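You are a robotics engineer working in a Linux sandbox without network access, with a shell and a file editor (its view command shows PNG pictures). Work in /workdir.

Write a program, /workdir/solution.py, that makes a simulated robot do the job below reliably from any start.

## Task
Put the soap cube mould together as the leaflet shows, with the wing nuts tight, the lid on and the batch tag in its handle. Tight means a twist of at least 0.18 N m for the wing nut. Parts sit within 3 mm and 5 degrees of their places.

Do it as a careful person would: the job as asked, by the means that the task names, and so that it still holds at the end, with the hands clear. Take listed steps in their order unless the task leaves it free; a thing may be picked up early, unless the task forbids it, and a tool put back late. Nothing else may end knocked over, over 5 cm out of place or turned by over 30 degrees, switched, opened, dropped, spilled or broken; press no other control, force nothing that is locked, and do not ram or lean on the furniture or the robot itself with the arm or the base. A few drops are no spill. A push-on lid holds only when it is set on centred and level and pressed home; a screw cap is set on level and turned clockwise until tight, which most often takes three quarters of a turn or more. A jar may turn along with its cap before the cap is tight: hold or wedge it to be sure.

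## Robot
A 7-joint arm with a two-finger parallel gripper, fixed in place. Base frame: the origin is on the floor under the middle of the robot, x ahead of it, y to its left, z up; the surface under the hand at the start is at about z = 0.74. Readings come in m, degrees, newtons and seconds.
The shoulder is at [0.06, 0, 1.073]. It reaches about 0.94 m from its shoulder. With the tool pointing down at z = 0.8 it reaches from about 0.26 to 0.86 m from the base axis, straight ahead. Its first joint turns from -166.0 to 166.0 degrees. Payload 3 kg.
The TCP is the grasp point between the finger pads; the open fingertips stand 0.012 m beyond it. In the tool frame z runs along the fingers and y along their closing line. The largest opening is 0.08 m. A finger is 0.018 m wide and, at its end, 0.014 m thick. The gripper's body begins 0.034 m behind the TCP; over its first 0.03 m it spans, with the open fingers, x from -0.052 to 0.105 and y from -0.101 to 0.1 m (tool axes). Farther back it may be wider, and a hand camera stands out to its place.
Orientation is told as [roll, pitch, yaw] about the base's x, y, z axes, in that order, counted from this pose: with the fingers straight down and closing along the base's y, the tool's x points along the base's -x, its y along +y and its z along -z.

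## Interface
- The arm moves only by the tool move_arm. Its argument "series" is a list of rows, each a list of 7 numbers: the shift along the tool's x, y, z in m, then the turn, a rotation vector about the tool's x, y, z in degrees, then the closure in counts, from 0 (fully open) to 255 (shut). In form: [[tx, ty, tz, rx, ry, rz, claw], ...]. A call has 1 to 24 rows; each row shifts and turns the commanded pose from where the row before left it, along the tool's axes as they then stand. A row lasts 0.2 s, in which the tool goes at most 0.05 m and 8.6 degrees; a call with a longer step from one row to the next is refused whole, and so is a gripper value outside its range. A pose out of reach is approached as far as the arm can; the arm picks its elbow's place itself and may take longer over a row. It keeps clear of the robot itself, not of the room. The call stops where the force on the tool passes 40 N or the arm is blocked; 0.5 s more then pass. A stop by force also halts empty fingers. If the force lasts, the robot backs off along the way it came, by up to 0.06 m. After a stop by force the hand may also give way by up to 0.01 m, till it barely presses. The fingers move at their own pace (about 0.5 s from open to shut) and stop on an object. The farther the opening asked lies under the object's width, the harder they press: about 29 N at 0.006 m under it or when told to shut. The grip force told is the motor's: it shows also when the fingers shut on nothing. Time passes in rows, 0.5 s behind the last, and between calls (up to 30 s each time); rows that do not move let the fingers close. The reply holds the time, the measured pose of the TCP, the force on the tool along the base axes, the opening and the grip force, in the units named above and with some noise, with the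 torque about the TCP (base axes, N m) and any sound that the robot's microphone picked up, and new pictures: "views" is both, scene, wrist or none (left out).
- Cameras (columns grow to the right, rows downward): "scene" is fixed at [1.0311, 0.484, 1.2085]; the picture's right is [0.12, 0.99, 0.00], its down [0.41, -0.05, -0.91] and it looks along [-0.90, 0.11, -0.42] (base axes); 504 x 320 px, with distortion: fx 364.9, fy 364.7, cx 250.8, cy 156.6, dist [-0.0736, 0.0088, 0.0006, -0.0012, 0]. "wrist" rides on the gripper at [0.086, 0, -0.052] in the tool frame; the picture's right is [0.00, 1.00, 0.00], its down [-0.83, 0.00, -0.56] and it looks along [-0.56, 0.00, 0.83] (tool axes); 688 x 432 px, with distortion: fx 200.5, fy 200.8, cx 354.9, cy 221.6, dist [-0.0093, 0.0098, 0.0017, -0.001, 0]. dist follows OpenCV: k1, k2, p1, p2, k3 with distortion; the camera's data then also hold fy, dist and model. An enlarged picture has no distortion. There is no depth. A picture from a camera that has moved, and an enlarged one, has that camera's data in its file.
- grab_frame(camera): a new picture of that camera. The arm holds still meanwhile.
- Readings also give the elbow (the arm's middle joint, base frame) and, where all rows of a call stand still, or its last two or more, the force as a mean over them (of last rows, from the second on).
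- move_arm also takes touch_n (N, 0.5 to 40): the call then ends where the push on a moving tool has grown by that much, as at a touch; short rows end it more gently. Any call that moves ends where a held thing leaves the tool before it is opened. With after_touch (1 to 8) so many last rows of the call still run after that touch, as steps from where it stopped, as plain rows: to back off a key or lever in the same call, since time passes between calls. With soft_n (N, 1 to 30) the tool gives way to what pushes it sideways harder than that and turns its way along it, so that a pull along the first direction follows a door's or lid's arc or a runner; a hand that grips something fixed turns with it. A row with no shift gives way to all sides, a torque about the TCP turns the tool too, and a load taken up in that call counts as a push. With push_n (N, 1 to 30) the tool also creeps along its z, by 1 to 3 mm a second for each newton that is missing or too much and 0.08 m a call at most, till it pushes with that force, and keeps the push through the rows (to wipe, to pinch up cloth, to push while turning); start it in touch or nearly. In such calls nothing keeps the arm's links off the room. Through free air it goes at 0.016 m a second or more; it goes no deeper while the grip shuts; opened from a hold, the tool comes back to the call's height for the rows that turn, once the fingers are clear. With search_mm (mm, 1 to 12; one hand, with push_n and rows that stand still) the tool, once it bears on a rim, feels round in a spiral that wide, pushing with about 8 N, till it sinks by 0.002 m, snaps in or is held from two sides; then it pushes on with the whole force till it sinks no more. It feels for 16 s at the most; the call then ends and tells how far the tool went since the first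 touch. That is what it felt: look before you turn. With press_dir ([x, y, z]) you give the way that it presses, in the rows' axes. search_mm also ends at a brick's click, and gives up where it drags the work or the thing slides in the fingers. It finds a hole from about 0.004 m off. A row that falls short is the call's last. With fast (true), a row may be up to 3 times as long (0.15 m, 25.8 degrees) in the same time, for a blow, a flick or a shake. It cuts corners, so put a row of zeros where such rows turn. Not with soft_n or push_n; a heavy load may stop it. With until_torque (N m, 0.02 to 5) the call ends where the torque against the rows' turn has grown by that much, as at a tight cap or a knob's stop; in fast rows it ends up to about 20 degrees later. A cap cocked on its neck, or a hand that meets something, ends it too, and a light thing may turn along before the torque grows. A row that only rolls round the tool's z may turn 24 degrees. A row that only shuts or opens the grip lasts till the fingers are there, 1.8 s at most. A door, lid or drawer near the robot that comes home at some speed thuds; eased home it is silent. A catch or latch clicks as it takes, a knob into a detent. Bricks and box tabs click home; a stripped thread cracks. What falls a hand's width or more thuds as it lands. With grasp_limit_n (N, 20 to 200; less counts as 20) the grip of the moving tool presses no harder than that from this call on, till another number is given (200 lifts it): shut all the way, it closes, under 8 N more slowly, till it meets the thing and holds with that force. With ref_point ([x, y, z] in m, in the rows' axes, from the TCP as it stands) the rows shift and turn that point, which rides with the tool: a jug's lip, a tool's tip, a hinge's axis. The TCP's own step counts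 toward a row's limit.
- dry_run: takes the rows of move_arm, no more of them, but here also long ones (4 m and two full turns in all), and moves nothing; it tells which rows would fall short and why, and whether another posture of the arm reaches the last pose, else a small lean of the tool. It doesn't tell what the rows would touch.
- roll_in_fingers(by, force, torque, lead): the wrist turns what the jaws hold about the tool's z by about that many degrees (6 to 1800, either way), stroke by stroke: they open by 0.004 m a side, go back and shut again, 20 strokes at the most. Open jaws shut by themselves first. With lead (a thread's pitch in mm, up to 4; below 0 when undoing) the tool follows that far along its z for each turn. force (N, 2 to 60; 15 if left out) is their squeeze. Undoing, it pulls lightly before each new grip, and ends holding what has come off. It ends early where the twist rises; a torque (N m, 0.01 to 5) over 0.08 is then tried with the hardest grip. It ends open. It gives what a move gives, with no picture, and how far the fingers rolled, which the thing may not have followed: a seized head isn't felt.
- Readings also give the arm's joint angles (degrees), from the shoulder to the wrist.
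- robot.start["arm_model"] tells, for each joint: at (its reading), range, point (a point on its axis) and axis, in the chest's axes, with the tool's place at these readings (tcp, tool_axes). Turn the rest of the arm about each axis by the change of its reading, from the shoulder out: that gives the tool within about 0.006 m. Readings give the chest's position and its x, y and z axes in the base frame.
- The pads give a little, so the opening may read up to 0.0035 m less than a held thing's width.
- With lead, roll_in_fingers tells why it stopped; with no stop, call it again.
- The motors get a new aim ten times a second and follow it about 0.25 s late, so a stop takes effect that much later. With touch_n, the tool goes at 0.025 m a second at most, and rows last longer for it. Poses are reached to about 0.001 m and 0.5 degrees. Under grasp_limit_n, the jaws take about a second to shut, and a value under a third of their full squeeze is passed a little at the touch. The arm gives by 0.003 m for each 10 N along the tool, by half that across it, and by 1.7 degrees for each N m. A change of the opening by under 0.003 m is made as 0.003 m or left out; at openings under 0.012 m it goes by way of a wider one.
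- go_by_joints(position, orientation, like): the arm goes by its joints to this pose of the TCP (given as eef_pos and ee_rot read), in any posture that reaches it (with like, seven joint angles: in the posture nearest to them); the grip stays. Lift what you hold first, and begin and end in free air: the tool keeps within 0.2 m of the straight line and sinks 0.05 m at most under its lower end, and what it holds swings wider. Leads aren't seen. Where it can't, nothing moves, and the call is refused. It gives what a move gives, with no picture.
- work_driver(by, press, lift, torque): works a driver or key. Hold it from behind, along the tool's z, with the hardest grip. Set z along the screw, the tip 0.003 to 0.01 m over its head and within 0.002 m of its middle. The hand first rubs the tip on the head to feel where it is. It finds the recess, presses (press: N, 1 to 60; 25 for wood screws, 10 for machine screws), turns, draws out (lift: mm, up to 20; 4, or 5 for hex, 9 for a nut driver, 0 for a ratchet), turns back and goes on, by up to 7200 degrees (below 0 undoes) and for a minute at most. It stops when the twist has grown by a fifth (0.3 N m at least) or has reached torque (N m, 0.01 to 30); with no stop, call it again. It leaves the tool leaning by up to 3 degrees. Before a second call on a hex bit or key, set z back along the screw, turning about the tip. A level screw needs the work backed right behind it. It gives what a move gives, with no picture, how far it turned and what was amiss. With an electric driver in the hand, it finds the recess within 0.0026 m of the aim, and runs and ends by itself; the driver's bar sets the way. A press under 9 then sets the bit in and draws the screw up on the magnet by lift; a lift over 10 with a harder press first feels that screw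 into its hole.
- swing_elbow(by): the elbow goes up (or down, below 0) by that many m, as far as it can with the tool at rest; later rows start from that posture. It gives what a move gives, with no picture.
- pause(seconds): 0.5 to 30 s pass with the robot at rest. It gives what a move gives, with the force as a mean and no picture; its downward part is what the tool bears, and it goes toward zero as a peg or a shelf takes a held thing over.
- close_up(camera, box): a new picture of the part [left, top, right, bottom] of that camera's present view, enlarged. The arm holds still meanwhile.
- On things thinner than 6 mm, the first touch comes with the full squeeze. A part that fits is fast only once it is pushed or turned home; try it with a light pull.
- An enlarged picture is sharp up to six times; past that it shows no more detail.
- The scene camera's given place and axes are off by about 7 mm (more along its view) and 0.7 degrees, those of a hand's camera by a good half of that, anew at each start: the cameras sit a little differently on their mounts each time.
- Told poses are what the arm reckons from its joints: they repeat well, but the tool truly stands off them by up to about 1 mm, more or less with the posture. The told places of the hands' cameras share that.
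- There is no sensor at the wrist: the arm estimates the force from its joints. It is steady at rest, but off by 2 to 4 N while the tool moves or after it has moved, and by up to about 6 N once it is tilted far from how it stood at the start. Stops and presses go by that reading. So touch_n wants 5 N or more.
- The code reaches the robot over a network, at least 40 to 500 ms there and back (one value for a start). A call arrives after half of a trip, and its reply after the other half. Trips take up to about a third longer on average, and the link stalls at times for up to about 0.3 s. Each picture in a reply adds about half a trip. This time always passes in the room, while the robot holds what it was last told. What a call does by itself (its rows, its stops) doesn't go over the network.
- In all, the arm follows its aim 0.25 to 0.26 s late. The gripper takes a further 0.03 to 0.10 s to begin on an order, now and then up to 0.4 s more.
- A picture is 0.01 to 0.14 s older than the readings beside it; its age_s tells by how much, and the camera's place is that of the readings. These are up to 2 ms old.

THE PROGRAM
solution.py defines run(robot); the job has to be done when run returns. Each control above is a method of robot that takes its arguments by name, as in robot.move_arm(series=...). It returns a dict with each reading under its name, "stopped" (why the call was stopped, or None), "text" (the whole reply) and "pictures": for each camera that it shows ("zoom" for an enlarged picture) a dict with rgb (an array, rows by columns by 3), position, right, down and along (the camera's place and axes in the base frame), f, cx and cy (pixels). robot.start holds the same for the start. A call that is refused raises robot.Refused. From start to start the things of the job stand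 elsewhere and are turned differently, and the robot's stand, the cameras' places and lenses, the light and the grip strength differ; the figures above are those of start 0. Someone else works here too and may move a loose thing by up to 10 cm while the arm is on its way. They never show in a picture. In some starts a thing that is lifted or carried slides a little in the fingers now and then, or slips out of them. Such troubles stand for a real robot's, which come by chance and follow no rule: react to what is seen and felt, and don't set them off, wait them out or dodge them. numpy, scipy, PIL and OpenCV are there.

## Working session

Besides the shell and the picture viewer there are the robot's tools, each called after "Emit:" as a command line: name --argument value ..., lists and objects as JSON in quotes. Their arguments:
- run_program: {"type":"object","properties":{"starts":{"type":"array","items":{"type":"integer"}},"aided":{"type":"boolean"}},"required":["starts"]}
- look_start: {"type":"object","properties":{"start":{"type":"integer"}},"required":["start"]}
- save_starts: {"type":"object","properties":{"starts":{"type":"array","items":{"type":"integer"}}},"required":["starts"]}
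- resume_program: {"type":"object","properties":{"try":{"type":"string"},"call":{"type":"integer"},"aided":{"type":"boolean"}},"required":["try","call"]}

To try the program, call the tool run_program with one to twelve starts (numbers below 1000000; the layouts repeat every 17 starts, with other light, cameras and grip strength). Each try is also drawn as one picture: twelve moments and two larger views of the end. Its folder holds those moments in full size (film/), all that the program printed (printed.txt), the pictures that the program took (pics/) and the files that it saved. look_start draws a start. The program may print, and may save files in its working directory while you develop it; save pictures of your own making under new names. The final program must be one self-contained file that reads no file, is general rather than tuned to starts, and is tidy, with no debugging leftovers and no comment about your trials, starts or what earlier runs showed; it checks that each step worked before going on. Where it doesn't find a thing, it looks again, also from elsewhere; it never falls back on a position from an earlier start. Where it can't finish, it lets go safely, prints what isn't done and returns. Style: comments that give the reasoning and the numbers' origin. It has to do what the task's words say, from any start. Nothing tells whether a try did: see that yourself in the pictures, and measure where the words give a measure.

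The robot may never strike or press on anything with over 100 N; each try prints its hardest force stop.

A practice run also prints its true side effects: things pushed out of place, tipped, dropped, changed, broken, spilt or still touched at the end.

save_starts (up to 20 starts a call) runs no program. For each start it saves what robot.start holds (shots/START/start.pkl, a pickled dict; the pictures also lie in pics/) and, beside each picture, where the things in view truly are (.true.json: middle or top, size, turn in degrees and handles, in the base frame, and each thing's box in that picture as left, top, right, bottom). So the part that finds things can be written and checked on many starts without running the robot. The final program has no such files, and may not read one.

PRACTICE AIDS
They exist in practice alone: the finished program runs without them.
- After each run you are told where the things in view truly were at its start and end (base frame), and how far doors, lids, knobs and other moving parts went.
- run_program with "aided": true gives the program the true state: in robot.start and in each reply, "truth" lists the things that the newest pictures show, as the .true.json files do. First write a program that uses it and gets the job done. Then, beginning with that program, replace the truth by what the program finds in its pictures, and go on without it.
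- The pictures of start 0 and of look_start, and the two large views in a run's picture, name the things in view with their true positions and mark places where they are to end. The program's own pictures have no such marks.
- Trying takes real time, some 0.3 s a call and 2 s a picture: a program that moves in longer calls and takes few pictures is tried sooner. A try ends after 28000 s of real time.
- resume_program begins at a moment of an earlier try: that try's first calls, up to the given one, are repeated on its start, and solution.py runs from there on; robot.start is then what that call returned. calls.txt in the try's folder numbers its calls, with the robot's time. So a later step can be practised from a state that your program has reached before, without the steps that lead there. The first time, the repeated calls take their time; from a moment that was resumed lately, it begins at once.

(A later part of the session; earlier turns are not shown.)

```bash
cd /workdir && cat src/g_bench.py src/h_build.py
```

```text
# ------------------------------------------------------------------------------ keeping track of things

KIT = {LONG_WALL: 2, LID: 1, BAR: 2, TAG: 1, SHORT_DIVIDER: 4, SHORT_WALL: 2, LONG_DIVIDER: 2}
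MAT_THICKNESS, REST_HEIGHT = 9 * MM, 8 * MM
# The kit is laid out along the base, mostly in front of it. The search takes in the table's whole length.
FIELD_MIDDLE, FIELD = shift(y=-0.05), (0.66, 0.32)


class Bench:
    """What is known of the things on the table, and the looks that keep that up to date."""

    def __init__(self, arm):
        self.arm, self.base = arm, None
        self.white = np.full(3, 160.0)  # a usual white, until the liner has been seen
        self.loose = []  # parts on the table, in the robot's frame
        self.built = []  # parts in the mould, in the base's frame
        self.rounds = 0

    def mould(self, base=None):
        base = self.base if base is None else base
        return [Part(BASE, base), *(Part(part.shape, base @ part.place) for part in self.built)]

    def outline(self):
        return apply(self.base, BASE.corners())

    def around(self, part=None):
        return [other for other in self.loose if other is not part] + self.mould()

    @property
    def mat(self):
        return raised(self.base, -BASE_HEIGHT * MM)

    def look_down(self, point, yaw, away=0.36):
        """A wide view from straight above a point, or none if the arm can't get there."""
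        arm = self.arm
        try:
            arm.travel(arm.viewpoint(point, yaw, away, lean=20, slant=0))
        except Trouble:
            return []
        corners = [(i * 0.7 * away, j * 1.1 * away, 0) for i in (-1, 1) for j in (-1, 1)]
        return [arm.look(apply(standing(point, yaw), corners))]

    def find_base(self):
        """The scene camera says roughly where the base is; failing that, the hand camera goes round."""
        arm = self.arm
        level = TABLE + MAT_THICKNESS + BASE_HEIGHT * MM
        in_reach = shift(*arm.shoulder[:2], level)
        bearings = arm.bearing(arm.tool[:3, 3]) + np.array([0, 40, -40, 80, -80])
        overviews = (view for bearing in bearings
                     for view in self.look_down(apply(in_reach @ turn('z', bearing), (0.6, 0, 0)), bearing, 0.42))
        for overview in itertools.chain([View(arm.lenses['scene'], arm.room_camera)], overviews):
            for guess in itertools.islice(LevelMap([overview], in_reach, (0.9, 0.9)).guesses(BASE, self.white, 0.2), 2):
                views = self.look_down(guess[:3, 3], arm.bearing(guess[:3, 3]))
                for place in itertools.islice(LevelMap(views, guess, (0.25, 0.25)).guesses(BASE, self.white, 0.2), 1):
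                    fit = fit_part(Part(BASE, place), views, (0.01, 0.01, 0.01, 1, 1, 2), (0.008, 0.008, 0.012, 0, 0, 2))
                    dbg('base', guess[:3, 3] * 1e3, yaw_of(guess), fit.place[:3, 3] * 1e3, yaw_of(fit.place), fit.support)
                    if fit.support > 0.6:
                        # Both ways round are alike; its y is taken to point away from the robot.
                        across = arm.bearing(place[:3, 3]) - 90
                        self.base = standing(fit.place[:3, 3], across + wrap(yaw_of(fit.place) - across, 180))
                        return
        raise Trouble('the base was not found')

    def calibrate(self):
        """Six views of the base, turned and leaning against each other, show how the hand camera sits."""
        arm, views = self.arm, []
        for yaw, lean, slant in ((0, 0, 20), (0, 20, 0), (90, -20, 42), (90, 0, 20), (180, 20, 0), (180, 0, 20)):
            with contextlib.suppress(Trouble):
                arm.travel(arm.viewpoint(self.base[:3, 3], yaw_of(self.base) + yaw, 0.26, lean, slant))
                views.append(arm.look(self.outline()))
        base, arm.mount = calibrate(views, self.base, arm.mount)
        self.base = standing(base[:3, 3], yaw_of(base))
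        liner = apply(self.base, np.outer(np.linspace(-0.08, 0.08, 21), (1, 0, 0)))
        self.white = np.median([view.sample(view.project(liner)[None]) for view in views], axis=(0, 1, 2))
        view = arm.look_from_room(apply(self.base, 1.3 * BASE.corners()))
        spread = (0.01, 0.01, 0.01, 0.7, 0.7, 0.7)
        fit = fit_part(Part(BASE, self.base), [view], spread, (0.025, 0.025, 0.02, 0, 0, 0))
        fit = fit_part(Part(BASE, fit.place), [view], spread, (0.004, 0.004, 0.004, 0, 0, 1.5))
        dbg('room camera', mmdeg(to_step(inv(self.base) @ fit.place)), fit.support, self.white)
        if fit.support > 0.4:
            arm.room_camera = self.base @ inv(fit.place) @ arm.room_camera

    def look_round(self):
        """A row of views along the table. Every other round is taken from between and beyond the last one's places."""
        self.rounds += 1
        xs, y = ((-0.36, -0.18, 0, 0.18, 0.36), -0.07) if self.rounds % 2 else ((-0.42, -0.27, -0.09, 0.09, 0.27, 0.45), -0.11)
        return [view for x in xs for view in self.look_down(apply(self.mat, (x, y, 0)), yaw_of(self.base) + 90)]

    def survey(self):
        """Finds all the parts that aren't in the mould yet, but for the nuts."""
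        views = []
        for _ in range(2):
            views += self.look_round()
            self.loose, missing = [], 0
            for shape, count in KIT.items():
                count -= sum(part.shape is shape for part in self.built)
                # A bar lies on its rests or on the other bar; what has been moved may be off the mat.
                levels = (REST_HEIGHT, REST_HEIGHT + BAR_HEIGHT * MM, 0, -MAT_THICKNESS) if shape is BAR else (0, -MAT_THICKNESS)
                found = (part for level in levels for part in
                         find_parts(shape, views, raised(self.mat @ FIELD_MIDDLE, level), FIELD, self.white, self.around()))
                for part in itertools.islice(found, count):
                    self.loose.append(part)
                    count -= 1
                missing += count
            dbg('survey', len(views), 'views, missing', missing)
            if not missing:
                return

    def look_at_mould(self, part):
        """Both cameras on the mould and one more part; each sees well across the other's line of sight."""
        points = np.concatenate([self.outline(), part.corners()])
        return [self.arm.look(points), self.arm.look_from_room(points)]

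    def fit_mould(self, views, freedom):
        """Fits the mould and one more part together, so that the cameras' errors cancel between them."""
        mould = self.mould()
        freedoms = [Freedom(mould, (0.003, 0.003, 0.001, 0.15, 0.15, 1), (0.004, 0.004, 0, 0, 0, 1))]
        freedoms += [Freedom(mould + freedom.parts, (0.001, 0.001, 0.001, 0.15, 0.15, 0.15), view=view) for view in views[1:]]
        # Built parts have some 0.6 mm of play.
        freedoms += [Freedom([part], (0.3 * MM, 0.3 * MM, 0, 0, 0, 0.12)) for part in mould[1:]]
        fit = Fit(views, [*freedoms, freedom])
        dbg('  mould', mmdeg(freedoms[0].step), fit.support_of(mould), '| part', mmdeg(freedom.step), fit.support_of(freedom.parts), fit.found(freedom.parts)[1])
        if fit.support_of(mould) < 0.35:
            raise Trouble('the mould is not where it was')
        return fit

    def adopt(self, fit):
        """Keeps what a fit found of the mould. Returns the base as the hand camera saw it; the height
        and level that are kept are the calibrated ones."""
        base = fit.place
        for part, seen in zip(self.built, fit.parts[1:]):
            part.place = inv(base) @ fit.place_of(seen)
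        self.base = standing((*base[:2, 3], self.base[2, 3]), yaw_of(base))
        return base

    def see_in_hand(self, shape, in_hand):
        """The base as the hand camera sees it, and the held part's pose in the tool's frame.

        Mostly a part is where it was gripped. It can also have slid between the pads; that is only
        believed where it explains clearly more edges.
        """
        views = self.look_at_mould(Part(shape, self.arm.tool @ in_hand))
        tool = views[0].tool
        held = Part(shape, tool @ in_hand)
        firm = self.fit_mould(views, Freedom([held], (0.7 * MM, 0.7 * MM, 0.7 * MM, 0.5, 0.4, 0.5), pivot=tool))
        slid = self.fit_mould(views, Freedom([held], (0.005, 0.7 * MM, 0.005, 0.5, 4, 0.5), (0.008, 0, 0.008, 0, 5, 0), tool))
        fit = slid if slid.found([held])[0] > 1.05 * firm.found([held])[0] + 2 else firm
        return self.adopt(fit), inv(tool) @ fit.place_of(held)

    def target(self, seat):
        """The seat on the base, with each of its ends carried along by the guide that is nearest to it."""
        guides = [part for part in self.built if part.shape is seat.guide]
        if not guides:
            return seat.place
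        ends = apply(seat.place, np.outer((-0.5, 0.5), (seat.shape.size[0], 0, 0)))
        for end in ends:
            guide = min(guides, key=lambda part: np.linalg.norm(part.seat[:3, 3] - end))
            end[:] = apply(guide.place @ inv(guide.seat), end)
        return standing((*ends.mean(axis=0)[:2], seat.place[2, 3]), heading(ends[1] - ends[0]))


# ------------------------------------------------------------------------- parts that drop into place

class Builder:
    """Takes the parts that drop into their seats, and puts them there."""
    TOUCH = 10  # N; the force reading wanders by up to 4 N in a move
    # A part that catches is lifted a little and let down again, off by these (mm, mm, degrees). The arm
    # meets a pose to about 0.5 mm, which is about the play.
    NUDGES = ((0, 0, 0), (0, 0, 0), (0, 0.8, 0), (0, -0.8, 0), (0.8, 0, 0), (-0.8, 0, 0), (0, 0, 0.5), (0, 0, -0.5),
              (0.8, 0.8, 0), (-0.8, -0.8, 0), (0.8, -0.8, 0), (-0.8, 0.8, 0))

    def __init__(self, arm, bench):
        self.arm, self.bench = arm, bench

    def make_room(self):
        """Beside a standing wall the hand can't get down to a bar, so such a bar is laid on the other one first."""
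        arm, bench = self.arm, self.bench
        walls = [Part(seat.shape, bench.base @ seat.place) for seat in WALLS_AND_DIVIDERS if seat.shape is LONG_WALL]
        bars = [part for part in bench.loose if part.shape is BAR]
        shut_in = [bar for bar in bars if not any(grasps_on(arm, bar, walls))]
        if len(shut_in) != 1 or len(bars) != 2:
            return
        bar, lower = shut_in[0], next(part for part in bars if part not in shut_in)
        target = raised(lower.place, BAR_HEIGHT * MM)
        grasp, way = plan(arm, bar, target, BOTH_WAYS, 0, bench.around(bar))
        self.take(bar, grasp)
        tool = target @ way @ grasp.tool
        arm.travel(raised(tool, 0.01))
        arm.move(raised(tool, -2 * MM), speed=0.025, touch_n=6)
        arm.release()
        bar.place = target @ way

    def put_in(self, seat):
        bench = self.bench
        target = bench.base @ bench.target(seat)

        def effort(part):
            """The upper of two stacked parts goes first, then the one that needs no turning round, then the nearest."""
            swing = min(abs(wrap(yaw_of(target @ way) - yaw_of(part.place))) for way in seat.ways)
            return -round((part.place[2, 3] - bench.mat[2, 3]) / 0.009), swing > 120, distance(part.place, target)

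        part = min((part for part in bench.loose if part.shape is seat.shape), key=effort, default=None)
        if part is None:
            raise Trouble(f'no {seat.shape.name} was found')
        grasp, way = plan(self.arm, part, target, seat.ways, seat.entry, bench.around(part))
        dbg('=====', seat.shape.name, 'grasp', round(grasp.along * 1e3), grasp.pitch, grasp.roll, 'yaw', round(tool_yaw(grasp.at(part.place))), 'way', yaw_of(way), 't', self.arm.reply['t'])
        self.take(part, grasp)
        bench.loose.remove(part)
        self.insert(seat, way, inv(grasp.tool))
        self.arm.release()
        self.check(seat, way)

    def take(self, part, grasp):
        arm = self.arm
        arm.travel(arm.within_reach(raised(grasp.at(part.place), 0.06)))
        arm.jaws(0.05)
        fit = fit_standing(part, [arm.look(part.corners())], self.bench.around(part))
        dbg('  part ', mmdeg(fit.freedoms[0].step), fit.support, len(fit.weights))
        if fit.support < 0.6 or abs(wrap(yaw_of(fit.place) - yaw_of(part.place))) > 90:
            raise Trouble(f'the {part.shape.name} is not where it was')
        part.place = standing(fit.place[:3, 3], yaw_of(fit.place))
        tool = grasp.at(part.place)
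        arm.jaws(grasp.opening + 0.08 * np.sin(np.radians(abs(grasp.roll))))
        if arm.move(arm.within_reach(tool @ shift(z=-0.025))) or arm.move(tool, speed=0.025, touch_n=self.TOUCH, rest=1):
            raise Trouble(f'the fingers met something beside the {part.shape.name}')
        arm.grip(grasp.opening)
        arm.move(arm.within_reach(raised(tool, 0.025)), speed=0.04)
        dbg('  lifted', arm.opening * 1e3, arm.force, arm.torque)
        if not arm.holds(grasp.width):
            raise Trouble(f'the fingers missed the {part.shape.name}')

    def insert(self, seat, way, in_hand):
        """Lowers the held part into its seat."""
        arm, bench = self.arm, self.bench

        def tool_over(base, height, nudge=(0, 0, 0)):
            off = standing((nudge[0] * MM, nudge[1] * MM, height), nudge[2])
            return base @ bench.target(seat) @ off @ way @ inv(in_hand)

        arm.travel(arm.within_reach(tool_over(bench.base, seat.entry + 0.02)))
        for _ in range(3):
            base, in_hand = bench.see_in_hand(seat.shape, in_hand)
            height = seat.entry
            for nudge in self.NUDGES:
                arm.move(tool_over(base, height + 0.003, nudge), speed=0.06, rest=1)
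                arm.move(tool_over(base, -0.003, nudge), speed=0.025, touch_n=self.TOUCH)
                height = (inv(base) @ arm.tool @ in_hand)[2, 3] - seat.place[2, 3]
                dbg('  down ', nudge, mmdeg(to_step(inv(base @ bench.target(seat) @ way) @ arm.tool @ in_hand)), arm.force)
                if height < 1.5 * MM:
                    return
            arm.move(arm.within_reach(tool_over(base, seat.entry + 0.01)), speed=0.05, rest=1)
        raise Trouble(f'the {seat.shape.name} would not go in')

    def check(self, seat, way):
        arm, bench = self.arm, self.bench
        arm.move(arm.within_reach(raised(arm.aim, 0.03)), arm.overhead(arm.aim), rest=1)
        part = Part(seat.shape, bench.base @ bench.target(seat) @ way)
        fit = bench.fit_mould(bench.look_at_mould(part), Freedom([part], (0.001, 0.001, 0.001, 0.7, 0.7, 0.5)))
        found = inv(bench.adopt(fit)) @ fit.place_of(part)
        dbg('  check', mmdeg(to_step(inv(seat.place @ way) @ found)))
        bench.built.append(Part(seat.shape, standing((*found[:2, 3], seat.place[2, 3]), yaw_of(found)), seat.place @ way))
```

```bash
cd /workdir && cat src/i_nuts.py src/z_run.py
```

```text
# ----------------------------------------------------------------------------------------- wing nuts

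WING_SPAN, WING_WIDEST, HUB_WIDTH = 0.033, 14.4 * MM, 16.6 * MM  # the span, its height over the foot; the hub
PITCH = 1.25 * MM  # of an M8 thread
FINGER_END, FINGER_SIDE = 12.3 * MM, 9.3 * MM  # from the TCP
HAND_BODY = draw_hand(0).points[draw_hand(0).points[:, 2] < -0.03]


class NutFitter:
    """Stands the wing nuts up, starts them on their studs, and runs them down."""
    STROKE = 210       # degrees: half a turn, and the 30 that the open fingers need to reach the wings
    STROKE_START = -170  # the last joint's angle at the start of a stroke; it ends 80 degrees from its other stop
    TWIST = 0.35       # N m: the 0.18 asked for, and the 0.15 by which the reading can be off

    def __init__(self, arm, bench):
        self.arm, self.bench = arm, bench
        self.ground, self.spots = None, []

    # Finding a nut and standing it up

    def next_nut(self):
        bench = self.bench
        for _ in range(3):
            while self.spots:
                nut = self.measure(self.spots.pop(0), bench.mat[2, 3] - np.array([1, 0.5, 0]) * MAT_THICKNESS)
                if nut:
                    return nut
            self.ground = Ground(bench.look_round(), bench.mat @ FIELD_MIDDLE, FIELD, bench.white, bench.around())
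            self.spots = list(self.ground.spots)
            dbg('spots', *[apply(inv(bench.base), spot)[:2].round(3) * 1e3 for spot in self.spots])
        raise Trouble('no wing nut was found')

    def measure(self, spot, levels):
        """The nut at this spot, from two views 40 degrees apart; None if there is none."""
        arm, bench, views = self.arm, self.bench, []
        for side in (-45, 45):
            arm.travel(arm.viewpoint(spot, arm.bearing(spot) + side, 0.28, slant=28))
            views.append(arm.look(spot + 0.035 * np.r_[np.eye(3), -np.eye(3)]))
        fit = fit_nut(views, spot, levels, bench.around())
        dbg('  nut', fit.place[:3, 3] * 1e3, 'tilt', tilt_of(fit.place), 'xtilt', np.degrees(np.arcsin(fit.place[2, 0])), 'yaw', yaw_of(fit.place), 'low', apply(fit.place, NUT_HULL)[:, 2].min() * 1e3, fit.support)
        return Part(NUT, fit.place) if fit.support > 0.55 else None

    def fits_there(self, tool, opening):
        """The hand's body stays over the racks, which stand 12 mm on the mat, or hangs beyond the table's edge."""
        body, around = apply(tool, HAND_BODY), self.bench.around()
        low = body[body[:, 2] < self.bench.mat[2, 3] + 0.014]
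        return (not self.ground.under(low, 0.012).any() and hand_gap(tool, opening, around) > 1.5 * MM
                and Part(WRIST, tool).gap_to(around) > 0 and self.arm.reaches(tool))

    def plan_standing_up(self, nut):
        """The hand takes the nut leaning one way and sets it down leaning the other way, which turns it upright.

        Returns the tool's poses for both, and the width that it grips.
        """
        # The jaws close level: on the wings' tips, or on the hub where one wing stands high.
        by_tips = abs(nut.place[2, 0]) < np.sin(np.radians(27))
        across, width, height = (0, WING_SPAN, WING_WIDEST) if by_tips else (1, HUB_WIDTH, 6 * MM)
        touched = apply(nut.place, (0, 0, height) + np.outer((-0.5, 0.5), np.eye(3)[across]) * width)
        frame = standing(touched.mean(axis=0), heading(nut.place[:3, across]) + 90)
        if frame[:3, 0] @ nut.place[:3, 2] < 0:
            frame = frame @ turn('z', 180)
        tilt = np.degrees(np.arctan2(frame[:3, 0] @ nut.place[:3, 2], nut.place[2, 2]))
        deepest = touched[:, 2].min() - 5 * MM - frame[2, 3]
        spots = sorted(self.ground.bare, key=lambda spot: np.linalg.norm(spot - nut.place[:3, 3]))[::3]

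        def cost(pitches):
            """Let go at under 50 degrees, a nut falls onto its foot; 25 leaves room for error."""
            return 10 * max(tilt - sum(pitches) - 25, 0) + pitches[0] + 0.6 * pitches[1]

        for (pitch, back), end in itertools.product(sorted(itertools.product(range(0, 50, 5), repeat=2), key=cost), (0, 180)):
            # The fingers' lowest corner goes deepest; 3 mm over it the pads' middle is beside that corner.
            slope = np.tan(np.radians(max(pitch, 1)))
            beside = (min(3 * MM / slope, 2 * FINGER_SIDE) - 3 * MM * slope) / 2
            taking = frame @ shift(beside, 0, deepest) @ turn('y', pitch) @ shift(-FINGER_SIDE, 0, FINGER_END) @ turn('z', end) @ DOWN
            if not self.fits_there(taking, width + 0.009):
                continue
            turned = turn('y', -pitch - back) @ inv(frame)
            lowest = min(apply(turned @ nut.place, NUT_HULL)[:, 2].min(),
                         apply(turned @ taking, [(side * FINGER_SIDE, 0, FINGER_END) for side in (-1, 1)])[:, 2].min())
            for spot, swing in itertools.product(spots, (0, 30, -30, 60, -60, 90, -90, 135, -135, 180)):
                setting = standing(spot - (0, 0, lowest), yaw_of(frame) + swing) @ turned @ taking
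                if self.fits_there(setting, width + 0.009):
                    dbg('  stand up', 'tips' if by_tips else 'hub', 'tilt', tilt, 'pitch', pitch, back, 'end', end, 'swing', swing, spot * 1e3)
                    return taking, setting, width, spot
        raise Trouble('the hand finds no room at a wing nut')

    def grip(self, tool, width):
        """Comes down on a nut until the fingers are there or meet the ground, and lifts it."""
        arm = self.arm
        arm.jaws(width + 0.009)
        if arm.move(raised(tool, 0.02)):
            raise Trouble('the hand met something over a wing nut')
        if not arm.move(raised(tool, 0.005), speed=0.025, touch_n=6):
            arm.move(tool, speed=0.006, touch_n=6)
        dbg('  at nut', mmdeg(to_step(inv(tool) @ arm.tool)), arm.force)
        arm.grip(width + 0.009)
        arm.move(raised(arm.aim, 0.025), speed=0.04)
        dbg('  lifted', arm.opening * 1e3, arm.force)
        if arm.opening < 0.008:
            raise Trouble('the fingers missed the wing nut')

    def stand_up(self, nut):
        """Sets a leaning or lying nut down on its foot, on a bare spot of the mat. Returns that spot."""
        arm = self.arm
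        taking, setting, width, spot = self.plan_standing_up(nut)
        arm.travel(raised(taking, 0.06), taking)
        self.grip(taking, width)
        arm.travel(raised(setting, 0.02), setting)
        if not arm.move(raised(setting, 0.004), speed=0.025, touch_n=6):
            arm.move(raised(setting, -0.003), speed=0.006, touch_n=5)
        dbg('  set down', mmdeg(to_step(inv(setting) @ arm.tool)), arm.force)
        arm.release()
        arm.move(raised(arm.aim, 0.03), speed=0.06)
        return spot

    def take(self, grasp):
        """Lifts a nut that stands on its foot with this grasp; any other is first set down that way."""
        arm = self.arm
        for _ in range(6):
            nut = self.next_nut()
            ways = (standing(nut.place[:3, 3], yaw_of(nut.place)) @ way @ grasp for way in BOTH_WAYS)
            tools = [tool for tool in ways if tilt_of(nut.place) < 5 and self.fits_there(tool, WING_SPAN + 0.009)]
            if tools:
                tool = max(tools, key=arm.wrist_room)
                arm.travel(raised(tool, 0.04))
                return self.grip(tool, WING_SPAN)
            self.spots.insert(0, self.stand_up(nut))
        raise Trouble('a wing nut would not stand')

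    # On the stud

    def plan_start(self, stud):
        """The grasp on the wings' tips, and the yaws through which it can turn the nut on this stud.

        At the end of its reach the hand has to lean outward, which leaves less of a turn.
        """
        yaws = self.arm.bearing(stud[:3, 3]) - np.arange(self.STROKE_START, 100, 6)
        for pitch in (0, 8, 12, 16, 20):
            # The tips lie 5 mm deep on the pads.
            grasp = shift(z=WING_WIDEST) @ turn('y', -pitch) @ shift(z=FINGER_END - 5 * MM) @ DOWN
            reached = [yaw for yaw in yaws if self.arm.reaches(standing(stud[:3, 3], yaw) @ shift(z=0.008) @ grasp)]
            if len(reached) > 16:
                return turn('z', -90) @ grasp, reached[0] + 90, reached[-1] + 90
        raise Trouble('a stud is out of reach')

    def start(self, seat):
        """Sets a nut on its stud and turns it in the grip till the thread has taken. Returns the stud and the wings' yaw."""
        arm, bench = self.arm, self.bench
        grasp, first, last = self.plan_start(bench.base @ seat.place)
        dbg('===== nut', seat.place[:2, 3], 'pitch', tilt_of(grasp @ DOWN), 'yaws', first, last, 't', arm.reply['t'])
        self.take(grasp)
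        in_hand = inv(grasp)

        def tool_over(base, height, yaw):
            return standing(apply(base @ seat.place, (0, 0, height)), yaw) @ inv(in_hand)

        arm.travel(tool_over(bench.base, seat.entry + 0.008, first))
        base, in_hand = bench.see_in_hand(NUT, in_hand)
        dbg('  in hand', mmdeg(to_step(grasp @ in_hand)))
        arm.move(tool_over(base, seat.entry + 0.002, first), speed=0.04, rest=1)
        arm.move(tool_over(base, seat.entry - 0.005, first), speed=0.006, touch_n=6)
        dbg('  on stud', mmdeg(to_step(inv(standing((base @ seat.place)[:3, 3], first)) @ arm.tool @ in_hand)), arm.force)
        height = (inv(base @ seat.place) @ arm.tool @ in_hand)[2, 3]
        lead = PITCH * (first - last) / 360
        arm.move(tool_over(base, height - 0.0005, first))
        arm.follow([tool_over(base, height - 0.0005 - lead * part, first + part * (last - first))
                    for part in np.linspace(0, 1, round((first - last) / 7))[1:]], rest=1)
        dbg('  turned ', mmdeg(to_step(inv(standing((base @ seat.place)[:3, 3], last)) @ arm.tool @ in_hand)), arm.force, arm.torque)
        dbg('  pull', arm.move(raised(arm.aim, 0.002), rest=2), mmdeg(to_step(inv(standing((base @ seat.place)[:3, 3], last)) @ arm.tool @ in_hand)), arm.force, arm.move(raised(arm.aim, -0.0015), rest=1))
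        arm.release()
        arm.move(arm.within_reach(raised(arm.aim, 0.03)), speed=0.08)
        return (base @ seat.place)[:3, 3], last

    def run_down(self, stud, wings):
        """Drives the nut with the open fingers astride its hub, as with a key. True once it takes the full twist."""
        arm = self.arm
        bearing = arm.bearing(stud)

        def tool(height, yaw, lean):
            """The tool leans about the height at which it meets the wings."""
            frame = standing(stud + (0, 0, WING_WIDEST), bearing) @ turn('y', -lean)
            return frame @ standing((0, 0, height - WING_WIDEST), yaw - bearing) @ DOWN

        # Down, the fingers end over the seated hub; up, they clear the wings of a nut that has just taken.
        down, up = HUB_HEIGHT * MM + FINGER_END, 0.046
        lean = next((lean for lean in range(15) if arm.reaches(tool(down, bearing, lean))), 15)
        last = bearing - self.STROKE_START - self.STROKE
        yaw = last + 50 + (wings - last - 50) % 180
        arm.travel(tool(up, yaw, lean))
        arm.jaws(HUB_WIDTH + 0.0034)
        tight = False
        for stroke in range(16):
            if arm.move(tool(down, yaw, lean), speed=0.025, touch_n=8):
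                break
            if arm.roll(yaw - last, until_torque=self.TWIST):
                # A stop at speed can be a jolt: the twist is tried again slowly, from clear of the wings.
                arm.roll(-15)
                dbg('  free', arm.torque, tool_yaw(arm.tool))
                tight = bool(arm.roll(48, pace=2, until_torque=self.TWIST))
                dbg('  tight', tight, 'stroke', stroke, 'lean', lean, arm.torque, arm.force, tool_yaw(arm.tool), arm.opening * 1e3)
                break
            yaw = last + self.STROKE
            arm.move(tool(down, last + 5, lean), tool(up, last + 5, lean))
            arm.roll(5 - self.STROKE, rest=1)
        arm.move(arm.aim @ turn('z', -8), arm.aim @ turn('z', -8) @ shift(z=-0.03))
        return tight

    def put_in(self, seat):
        bench = self.bench
        stud, wings = self.start(seat)
        for _ in range(4):
            tight = self.run_down(stud, wings)
            nut = self.measure(stud + NUT_MIDDLE[:3, 3], stud[2] + np.array([0, 0.004, 0.008]))
            if nut is None or np.linalg.norm(nut.place[:2, 3] - stud[:2]) > 0.006 or tilt_of(nut.place) > 10:
                raise Trouble('a wing nut has come off its stud')
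            if tight and nut.place[2, 3] - stud[2] < 1.5 * MM:
                bench.built.append(Part(NUT, standing(seat.place[:3, 3], yaw_of(inv(bench.base) @ nut.place)), seat.place))
                return
            stud, wings = np.r_[nut.place[:2, 3], stud[2]], yaw_of(nut.place)
        raise Trouble('a wing nut would not come tight')


# ------------------------------------------------------------------------------------------- the job

def let_go(arm):
    """Puts what the hand holds back where it came from, and takes the hand up."""
    if arm.load is not None:
        taken_at, _ = arm.load
        if arm.opening > 0.5 * MM:
            with contextlib.suppress(Trouble):
                arm.travel(arm.within_reach(raised(taken_at, 0.025)), taken_at)
                arm.move(raised(taken_at, -0.003), speed=0.02, touch_n=8)
        arm.release()
    arm.rise()


def work(arm, bench, todo):
    builder, nut_fitter = Builder(arm, bench), NutFitter(arm, bench)
    failures = 0
    while todo:
        seat = todo[0]
        dbg(save_state(arm, bench, todo))
        try:
            if seat.shape is LONG_WALL:
                builder.make_room()
            (nut_fitter if seat.shape is NUT else builder).put_in(seat)
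        except Trouble as trouble:
            failures += 1
            if failures > 3:
                raise
            print(f'{trouble}; looking again')
            let_go(arm)
            bench.survey()
        else:
            failures = 0
            todo.pop(0)


def run(robot):
    arm = Arm(robot)
    bench = Bench(arm)
    todo = [*WALLS_AND_DIVIDERS, *BARS, *NUTS, *LID_AND_TAG]
    try:
        bench.find_base()
        bench.calibrate()
        bench.survey()
        work(arm, bench, todo)
    except Trouble as trouble:
        print(f'Stopped: {trouble}. Not done: {", ".join(seat.shape.name for seat in todo)}.')
    with contextlib.suppress(Trouble):
        let_go(arm)
```

```bash
cd /workdir && grep -n -A200 '===== nut' runs/021_start0/dbg.txt | cut -c1-200 | head -110
```

```text
127:[315|85] ===== nut [0.12 0.07] pitch 0.0 yaws 332.86 68.86 t 442.0
128-[333|85] spots [ 246. -174.] [ 208. -192.] [ 288. -204.] [ 132. -250.] [310. 192.] [-260.  226.] [-244.  216.] [-274.  214.] [-428.  220.] [-472.  184.] [-440.  138.] [-250.  242.] [-220.  242.] [
129-[340|109]   nut [411.33 498.62 750.16] tilt 0.66 xtilt -0.61 yaw 101.35 low 750.07 0.73
130-[347|109]   at nut [-0.1   0.67 -0.14 -0.   -0.   -0.05] [0.6 0.2 1.9]
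131-[349|109]   lifted 31.6 [-0.9  0.2 -2.9]
132-[354|110]   mould [ 0.08  0.22  0.83 -0.04 -0.06  0.  ] 0.88 | part [ 0.7   0.07 -0.15 -0.08  0.16 -0.01] 0.9 70
133-[354|111]   mould [ 0.09  0.22  0.84 -0.04 -0.07  0.01] 0.88 | part [ 0.76  0.07 -0.24 -0.08  0.46 -0.01] 0.9 70
134-[354|111]   in hand [ 0.1   0.76  0.15  0.16 -0.08  0.01]
135-[356|111]    stopped: stopped in row 5: the force on the tool changed by as much as was aske [ 0.1 -1.8  0.3] [0.14 0.08 0.1 ] 31.6
136-[356|111]   on stud [-0.24  0.68  6.95  0.26  0.32 -0.15] [ 0.1 -1.8  0.3]
137-[359|111]   turned  [-0.03  0.8   6.05 -0.04  0.12 -0.15] [-4.8 -1.9 -0.5] [ 0.23 -0.17  0.14]
138-[361|111]   pull None [-0.07  0.8   6.05 -0.04  0.22 -0.15] [-4.4 -0.6 -3.7] None
139-[409|111]    stopped: stopped in row 7: the torque grew by the amount asked; the commanded p [ 1.4 -0.7 -0.9] [0.12 0.18 0.11] 20.1
140-[410|111]   free [ 0.15 -0.06 -0.03] 129.3
141-[411|111]    stopped: stopped in row 16: the torque grew by the amount asked; the commanded  [ 1.2 -1.2 -1.1] [ 0.28 -0.01  0.81] 19.7
142-[411|111]   tight True stroke 10 lean 0 [ 0.28 -0.01  0.81] [ 1.2 -1.2 -1.1] 100.9 19.7
143-[419|135]   nut [287.83 740.21 830.63] tilt 0.21 xtilt 0.2 yaw 143.51 low 830.6 0.85
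144:[419|135] ===== nut [-0.12 -0.07] pitch 0.0 yaws 351.92 87.92 t 634.8
145-[426|159]   nut [371.06 479.52 750.42] tilt 0.42 xtilt 0.06 yaw 87.3 low 750.36 0.75
146-[433|159]   at nut [ 0.94 -0.02  0.52  0.2   0.2   0.1 ] [ 2.5 -1.9 -0.8]
147-[435|159]   lifted 31.6 [ 0.2 -0.7 -0.2]
148-[440|160]   mould [-0.38 -0.32  0.06 -0.09  0.04 -0.01] 0.88 | part [ 0.01  0.05  0.01  0.07  0.06 -0.01] 0.77 69
149-[440|161]   mould [-0.38 -0.32  0.06 -0.09  0.04 -0.01] 0.88 | part [-0.01  0.01  0.11  0.06 -0.06 -0.01] 0.76 69
150-[440|161]   in hand [ 0.02  0.03 -0.01  0.06  0.07  0.01]
151-[442|161]    stopped: stopped in row 4: the force on the tool changed by as much as was aske [1.  0.4 0.1] [0.   0.13 0.14] 31.6
152-[442|161]   on stud [ 0.47  0.34  7.74  0.06 -0.03 -0.21] [1.  0.4 0.1]
153-[445|161]   turned  [-0.25  0.47  6.84  0.06  0.07  0.29] [ 0.6 -1.8 -2.5] [0.16 0.15 0.19]
154-[447|161]   pull None [-0.24  0.27  7.34  0.06  0.07  0.29] [ 1.9 -1.6 -7.3] None
155-[495|161]    stopped: stopped in row 8: the torque grew by the amount asked; the commanded p [-1.  -2.5  1. ] [ 0.34 -0.08  0.08] 13.9
156-[496|161]   free [0.15 0.08 0.1 ] 143.7
157-[497|161]    stopped: stopped in row 20: the torque grew by the amount asked; the commanded  [ 0.9 -0.1 -0.8] [0.19 0.02 0.84] 20.1
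158-[497|161]   tight True stroke 10 lean 0 [0.19 0.02 0.84] [ 0.9 -0.1 -0.8] 109.3 20.1
159-[505|185]   nut [ 39.49 598.74 829.89] tilt 0.23 xtilt -0.07 yaw -27.75 low 829.85 0.81
160:[505|185] ===== nut [-0.12  0.07] pitch 0.0 yaws 351.65 87.65 t 809.6
161-[512|209]   nut [451.73 468.52 749.98] tilt 1.34 xtilt 1.29 yaw 166.85 low 749.79 0.75
162-[519|209]   at nut [ 0.01 -0.49  0.58 -0.1   0.1  -0.05] [-0.8 -0.5  1. ]
163-[521|209]   lifted 31.6 [ 0.7 -1.1 -1.1]
164-[526|210]   mould [ 0.16  0.3   0.68 -0.12  0.02  0.02] 0.85 | part [ 0.05  0.07 -0.56 -0.05  0.05  0.04] 0.9 70
165-[526|211]   mould [ 0.15  0.3   0.69 -0.12  0.02  0.02] 0.85 | part [ 0.29  0.06 -0.8  -0.05  0.24  0.01] 0.9 69
166-[526|211]   in hand [ 0.09  0.07  0.56  0.05 -0.05 -0.04]
167-[528|211]    stopped: stopped in row 6: the force on the tool changed by as much as was aske [ 0.8  0.2 -0.3] [0.01 0.09 0.14] 31.6
168-[528|211]   on stud [-0.    0.16  7.71  0.15 -0.05 -0.09] [ 0.8  0.2 -0.3]
169-[531|211]   turned  [-0.25  0.75  6.51  0.35  0.15 -0.09] [-2.4  0.3  1.8] [0.06 0.09 0.13]
170-[533|211]   pull None [-0.25  0.75  6.51  0.35  0.15 -0.09] [-2.5  1.5 -1.7] None
171-[581|211]    stopped: stopped in row 7: the torque grew by the amount asked; the commanded p [-0.1 -1.9  0. ] [0.24 0.11 0.25] 22.1
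172-[582|211]   free [0.01 0.02 0.12] 146.3
173-[583|211]    stopped: stopped in row 20: the torque grew by the amount asked; the commanded  [ 0.  -1.9  0.5] [0.24 0.1  0.59] 20.4
174-[583|211]   tight True stroke 10 lean 0 [0.24 0.1  0.59] [ 0.  -1.9  0.5] 110.4 20.4
175-[584|211]    stopped: stopped in row 2: the held thing left the tool; the commanded pose is  [ 0.4 -0.6  0.5] [0.14 0.18 0.64] 17.7
176-[591|235]   nut [ 41.68 744.58 830.43] tilt 0.32 xtilt 0.04 yaw 151.74 low 830.39 0.85
177:[591|235] ===== nut [ 0.12 -0.07] pitch 0.0 yaws 329.13 65.13 t 987.5
178-[598|259]   nut [295.47 425.27 749.17] tilt 95.37 xtilt 17.96 yaw 6.17 low 740.81 0.79
179-[598|259]   stand up tips tilt 95.37 pitch 30 40 end 180 swing 90 [289.1  476.45 749.58]
180-[605|259]    stopped: stopped in row 5: the force on the tool changed by as much as was aske [ 0.3 -3.9 -1.8] [0.41 0.12 0.18] 41.8
181-[605|259]   at nut [-0.75  0.38 -2.3   0.19 -0.   -0.2 ] [ 0.3 -3.9 -1.8]
182-[607|259]   lifted 30.6 [-0.7 -0.3 -2.2]
183-[612|259]    stopped: stopped in row 6: the force on the tool changed by as much as was aske [ 2.6 -3.1 -3.6] [ 0.46 -0.06  0.35] 13.9
184-[612|259]   set down [ 0.29  0.87  0.33  0.15  0.3  -0.17] [ 2.6 -3.1 -3.6]
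185-[622|283]   nut [278.61 474.17 749.59] tilt 0.28 xtilt 0.21 yaw -150.83 low 749.55 0.75
186-[629|283]   at nut [ 0.64  0.03  0.09  0.3   0.1  -0.33] [-1.3 -1.7 -0.5]
187-[631|283]   lifted 0.0 [-0.1 -1.2 -2.2]
188-[631|283] PRINT the fingers missed the wing nut; looking again
189-[648|285] survey 5 views, missing 0
190:[648|285] ===== nut [ 0.12 -0.07] pitch 0.0 yaws 329.13 65.13 t 1101.2
191-[655|309]   nut [462.04 853.5  747.35] tilt 47.88 xtilt -35.58 yaw 139.47 low 741.21 0.47
192-[663|333]   nut [-91.83 878.07 761.42] tilt 89.19 xtilt -88.89 yaw 59.85 low 745.13 0.0
193-[671|357]   nut [-72.57 877.18 765.88] tilt 87.53 xtilt -87.04 yaw 133.92 low 750.03 0.0
194-[679|381]   nut [-111.93  878.2   762.78] tilt 126.84 xtilt 45.71 yaw -174.16 low 740.79 0.0
195-[687|405]   nut [-265.    881.08  765.84] tilt 89.11 xtilt -87.9 yaw 51.69 low 749.58 0.01
196-[695|429]   nut [-315.9   842.17  756.83] tilt 87.58 xtilt -86.56 yaw 158.82 low 740.97 0.01
197-[703|453]   nut [-271.85  791.37  748.56] tilt 98.79 xtilt 15.82 yaw 108.51 low 739.63 0.11
198-[711|477]   nut [-89.51 909.53 758.07] tilt 90.49 xtilt -87.44 yaw 3.58 low 741.47 0.01
199-[719|501]   nut [-58.7  909.61 761.42] tilt 91.85 xtilt 78.3 yaw -162.77 low 744.8 0.01
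200-[727|525]   nut [-103.43  858.26  756.84] tilt 88.94 xtilt -88.76 yaw 133.7 low 740.61 0.01
201-[735|549]   nut [-350.78  881.64  762.6 ] tilt 77.63 xtilt 73.31 yaw -101.77 low 749.69 0.01
202-[743|573]   nut [-272.69  812.92  761.87] tilt 128.81 xtilt -46.28 yaw -147.45 low 739.4 0.01
203-[751|597]   nut [-113.25  913.16  766.79] tilt 166.92 xtilt -12.45 yaw 106.21 low 745.18 0.0
204-[759|621]   nut [-276.75  912.59  762.47] tilt 168.98 xtilt -11.02 yaw 110.17 low 741.06 0.01
205-[767|645]   nut [-295.62  830.43  765.31] tilt 89.68 xtilt -87.62 yaw 35.87 low 748.9 0.01
206-[775|669]   nut [-275.87  866.44  765.47] tilt 88.25 xtilt -84.95 yaw 179.71 low 749.48 0.01
207-[794|669] spots [ 146. -122.] [310. 192.] [-260.  242.] [-244.  224.] [-278.  224.] [-428.  142.] [-462.  186.] [-436.  162.] [-496.  220.] [-420.  222.] [-474.  200.] [-444.  180.] [-436.  242.] 
208-[801|693]   nut [314.34 549.58 750.05] tilt 1.05 xtilt -0.6 yaw 11.86 low 749.9 0.76
209-[801|693] PRINT the hand finds no room at a wing nut; looking again
210-[817|695] survey 5 views, missing 0
211:[817|695] ===== nut [ 0.12 -0.07] pitch 0.0 yaws 329.13 65.13 t 1463.5
212-[824|719]   nut [461.97 853.81 746.7 ] tilt 47.91 xtilt -35.41 yaw 139.54 low 740.56 0.48
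213-[832|743]   nut [-101.71  918.81  761.51] tilt 167.49 xtilt 8.96 yaw -86.77 low 740.72 0.01
214-[840|767]   nut [-78.38 881.77 756.08] tilt 86.81 xtilt -86.79 yaw 95.34 low 740.41 0.0
215-[848|791]   nut [-118.16  883.59  761.04] tilt 90.95 xtilt -85.1 yaw 7.17 low 744.36 0.0
216-[856|815]   nut [-240.15  796.73  746.93] tilt 84.28 xtilt -17.13 yaw -91.17 low 738.72 0.09
217-[864|839]   nut [-310.31  852.45  770.9 ] tilt 166.94 xtilt -12.84 yaw 119.88 low 749.19 0.01
218-[872|863]   nut [-280.66  832.13  764.4 ] tilt 139.64 xtilt -13.42 yaw 150.41 low 745.99 0.01
219-[880|887]   nut [-335.56  879.11  764.51] tilt 90.75 xtilt 68.05 yaw -130.27 low 748.82 0.01
220-[888|911]   nut [-263.15  882.79  765.26] tilt 89.48 xtilt 80.76 yaw -136.96 low 749.11 0.01
221-[896|935]   nut [-310.32  856.17  767.2 ] tilt 170.81 xtilt -9.19 yaw 117.95 low 746.15 0.01
222-[904|959]   nut [-277.2   827.71  761.05] tilt 91.08 xtilt -87.12 yaw 4.78 low 744.3 0.01
223-[912|983]   nut [-276.95  908.21  763.49] tilt 79.05 xtilt -79.05 yaw 105.29 low 750.03 0.01
224-[920|1007]   nut [-86.86 899.27 757.19] tilt 91.25 xtilt 78.54 yaw -157.02 low 740.7 0.01
225-[928|1031]   nut [442.65 862.96 756.77] tilt 56.94 xtilt 48.78 yaw -131.12 low 749.56 0.54
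226-[936|1055]   nut [ 48.06 896.75 767.51] tilt 114.73 xtilt 52.69 yaw -127.29 low 747.42 0.2
227-[944|1079]   nut [-102.04  861.57  757.03] tilt 90.76 xtilt 78.99 yaw -158.17 low 740.64 0.0
228-[952|1103]   nut [-274.15  890.15  754.2 ] tilt 80.09 xtilt 74.56 yaw -110.72 low 740.63 0.01
229-[960|1127]   nut [-108.85  896.57  763.9 ] tilt 154.75 xtilt -24.74 yaw 105.65 low 740.69 0.0
230-[968|1151]   nut [-163.98  885.8   770.83] tilt 166.84 xtilt -12.99 yaw 106.66 low 749.09 0.01
231-[976|1175]   nut [-267.51  869.6   767.05] tilt 153.73 xtilt 21.48 yaw -77.3 low 744.74 0.01
232-[984|1199]   nut [-59.75 904.01 767.39] tilt 154.03 xtilt -20.13 yaw 107.93 low 745.35 0.0
233-[992|1223]   nut [-346.1   912.72  772.14] tilt 138.36 xtilt -26.64 yaw 169.83 low 751.27 0.01
234-[1000|1247]   nut [-308.73  886.63  761.09] tilt 88.45 xtilt -76.38 yaw 173.01 low 745.45 0.01
235-[1019|1247] spots [ 148. -122.] [310. 192.] [-260.  242.] [-242.  228.] [-280.  224.] [-428.  142.] [-458.  184.] [-422.  224.] [-432.  242.] [-434.  160.] [-474.  194.] [-440.  182.] [-498.  220.
236-[1026|1271]   nut [314.17 549.59 749.75] tilt 1.1 xtilt -1.03 yaw 12.54 low 749.59 0.69
```

```bash
cd /workdir && for s in 0 3 14 16; do echo "--- $s"; grep -E '=====|check|stopped: [^p]|down ' runs/021_start$s/dbg.txt | grep -v 'stopped: the push' | awk '/===== nut/{exit} {print}' | cut -c1-130 | grep -E '=====|check|down' | awk '/=====/{printf "\n%s", $0} /down/{n++; printf "."} /check/{printf " %s", $0}' ; done
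```

```text
--- 0

[52|33] ===== long wall grasp 0 0 0 yaw 0 way 0.0 t 91.4.... [79|38]   check [ 0.15 -0.24  0.42  0.23 -0.03 -0.  ]
[79|38] ===== long wall grasp 0 0 0 yaw 180 way 0.0 t 126.3...... [109|43]   check [ 0.    0.26  0.25 -0.1   0.   -0.03]
[109|43] ===== short wall grasp 0 0 0 yaw 90 way 0.0 t 165.5. [129|48]   check [-1.42 -0.79  0.41 -0.15 -0.01  0.3 ]
[129|48] ===== short wall grasp 0 0 0 yaw 90 way 0.0 t 191.7. [149|53]   check [ 1.02 -0.07  0.14  0.26 -0.1   0.28]
[149|53] ===== long divider grasp -18 -4 0 yaw 0 way 0.0 t 216.5. [169|57]   check [ 0.27  0.74 -0.5  -0.21  0.   -0.13]
[169|57] ===== long divider grasp -53 -12 2 yaw 179 way 0.0 t 242.1. [189|61]   check [-0.19  0.64 -0.45  0.23  0.05 -0.09]
[189|61] ===== short divider grasp 40 0 0 yaw 90 way 0.0 t 270.7. [209|65]   check [ 0.53  0.32 -0.38 -0.   -0.07  0.25]
[209|65] ===== short divider grasp 8 4 2 yaw 90 way 0.0 t 297.1. [229|69]   check [ 0.56 -0.18 -0.37 -0.05 -0.07  0.26]
[229|69] ===== short divider grasp 0 0 0 yaw 90 way 0.0 t 322.2.. [251|73]   check [-0.26  0.46 -0.28 -0.08 -0.12  0.07]
[251|73] ===== short divider grasp 0 0 0 yaw 90 way 0.0 t 349.1. [271|77]   check [ 0.65 -0.21 -0.25 -0.42 -0.06  0.08]
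[271|77] ===== clamp bar grasp 0 0 0 yaw 0 way 180.0 t 373.1. [291|81]   check [-0.27 -0.02  0.39  0.62  0.05  0.21]
[291|81] ===== clamp bar grasp 0 0 0 yaw 0 way 180.0 t 403.3... [315|85]   check [ 0.55 -0.6   0.6   0.02  0.04 -0.09]--- 3

[54|33] ===== long wall grasp 0 0 0 yaw -1 way 0.0 t 107.2.. [77|38]   check [-0.38  0.54  0.38 -0.01 -0.04 -0.01]
[77|38] ===== long wall grasp 0 0 0 yaw 171 way 0.0 t 143.9........ [111|43]   check [-0.5  -0.22  0.24 -0.16 -0.01  0.21]
[111|43] ===== short wall grasp 0 0 0 yaw 89 way 0.0 t 193.3. [131|48]   check [-0.8  -1.81  0.15 -0.79  0.    0.  ]
[131|48] ===== short wall grasp 0 0 0 yaw 89 way 0.0 t 223.3....................................
[248|72] ===== short wall grasp 0 0 0 yaw 89 way 0.0 t 384.4. [268|77]   check [ 0.38 -0.45  0.14  0.33 -0.05 -0.21]
[268|77] ===== long divider grasp 0 0 0 yaw -1 way 0.0 t 425.4. [288|81]   check [ 0.59  1.62 -0.52  0.03  0.   -0.24]
[288|81] ===== long divider grasp -35 -4 2 yaw -2 way 0.0 t 455.1. [308|85]   check [ 0.46  2.37 -0.5   0.15  0.08  0.06]
[308|85] ===== short divider grasp 32 4 0 yaw 89 way 180.0 t 486.6. [328|89]   check [-0.54 -0.48 -0.41 -0.19 -0.05  0.01]
[328|89] ===== short divider grasp 40 0 0 yaw 89 way 0.0 t 520.6. [348|93]   check [ 1.37  0.56 -0.48 -0.14 -0.02  0.31]
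[348|93] ===== short divider grasp 0 0 0 yaw 89 way 0.0 t 554.3.. [370|97]   check [ 0.33 -0.17 -0.4  -0.   -0.04  0.24]
[370|97] ===== short divider grasp 0 0 0 yaw 89 way 0.0 t 587.0. [390|101]   check [ 0.21  0.88 -0.51 -0.11 -0.08  0.06]
[390|101] ===== clamp bar grasp 0 0 0 yaw -1 way 0.0 t 616.6. [410|105]   check [ 0.06 -0.25  0.02  0.57 -0.04  0.21]
[410|105] ===== clamp bar grasp 0 0 0 yaw -1 way 0.0 t 647.7.. [432|109]   check [-0.57  0.32  0.7   0.06 -0.02  0.2 ]--- 14

[51|33] ===== long wall grasp 0 0 0 yaw 0 way 0.0 t 102.4.. [74|38]   check [ 0.54  0.45  0.38  0.09 -0.   -0.02]
[74|38] ===== long wall grasp 0 0 0 yaw -180 way 0.0 t 138.4.... [100|43]   check [ 0.22  0.03  0.34 -0.3   0.01 -0.02]
[100|43] ===== short wall grasp 0 0 0 yaw 90 way 0.0 t 179.1. [120|48]   check [-0.26 -0.14  0.22 -0.68 -0.    0.04]
[120|48] ===== short wall grasp -27 -4 0 yaw 90 way 0.0 t 209.3. [140|53]   check [ 1.83 -0.11  0.19  0.06 -0.01 -0.35]
[140|53] ===== long divider grasp -53 -12 4 yaw 179 way 0.0 t 241.2. [160|57]   check [ 0.22  0.42 -0.53 -0.43  0.03 -0.45]
[160|57] ===== long divider grasp -70 -24 10 yaw 174 way 0.0 t 273.2--- 16

[52|33] ===== long wall grasp 0 0 0 yaw 177 way 0.0 t 99.8.... [79|38]   check [ 0.38  0.5   0.38  0.3  -0.03 -0.14]
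[79|38] ===== long wall grasp 0 0 0 yaw 170 way 0.0 t 140.3... [103|43]   check [-0.21 -0.41  0.71 -0.16  0.02 -0.01]
[103|43] ===== short wall grasp 0 0 0 yaw 90 way 0.0 t 176.4. [123|48]   check [ 0.49 -0.02  0.1  -0.5   0.06 -0.29]
[123|48] ===== short wall grasp -18 -4 0 yaw 90 way 0.0 t 206.2. [143|53]   check [ 1.21 -0.9   0.17 -0.01  0.11 -0.1 ]
[143|53] ===== long divider grasp -35 -8 2 yaw 180 way 0.0 t 235.6. [163|57]   check [ 0.88  2.64 -0.58  0.19 -0.08 -0.11]
[163|57] ===== long divider grasp -70 -12 6 yaw 179 way 0.0 t 264.4. [183|61]   check [ 1.16  2.43 -0.38  0.21 -0.02 -0.  ]
[183|61] ===== short divider grasp 32 0 0 yaw 90 way 180.0 t 292.7. [203|65]   check [-1.06 -0.07 -0.49 -0.09  0.03  0.15]
[203|65] ===== short divider grasp 0 0 2 yaw 90 way 0.0 t 325.0. [223|69]   check [ 0.43 -0.89 -0.4  -0.16 -0.08 -0.04]
[223|69] ===== short divider grasp 0 0 0 yaw 90 way 0.0 t 354.6. [243|73]   check [ 0.84 -0.98 -0.33 -0.36 -0.09 -0.07]
[243|73] ===== short divider grasp 0 0 0 yaw 90 way 0.0 t 381.2. [263|77]   check [ 0.35 -0.75 -0.26 -0.21 -0.09  0.13]
[263|77] ===== clamp bar grasp 0 0 0 yaw 0 way 0.0 t 410.8.. [285|81]   check [ 0.23 -0.45  0.37 -0.32  0.13 -0.04]
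[285|81] ===== clamp bar grasp 0 0 0 yaw 0 way 0.0 t 441.1. [305|85]   check [-0.5  -0.09  0.41 -0.04  0.02  0.02]
```

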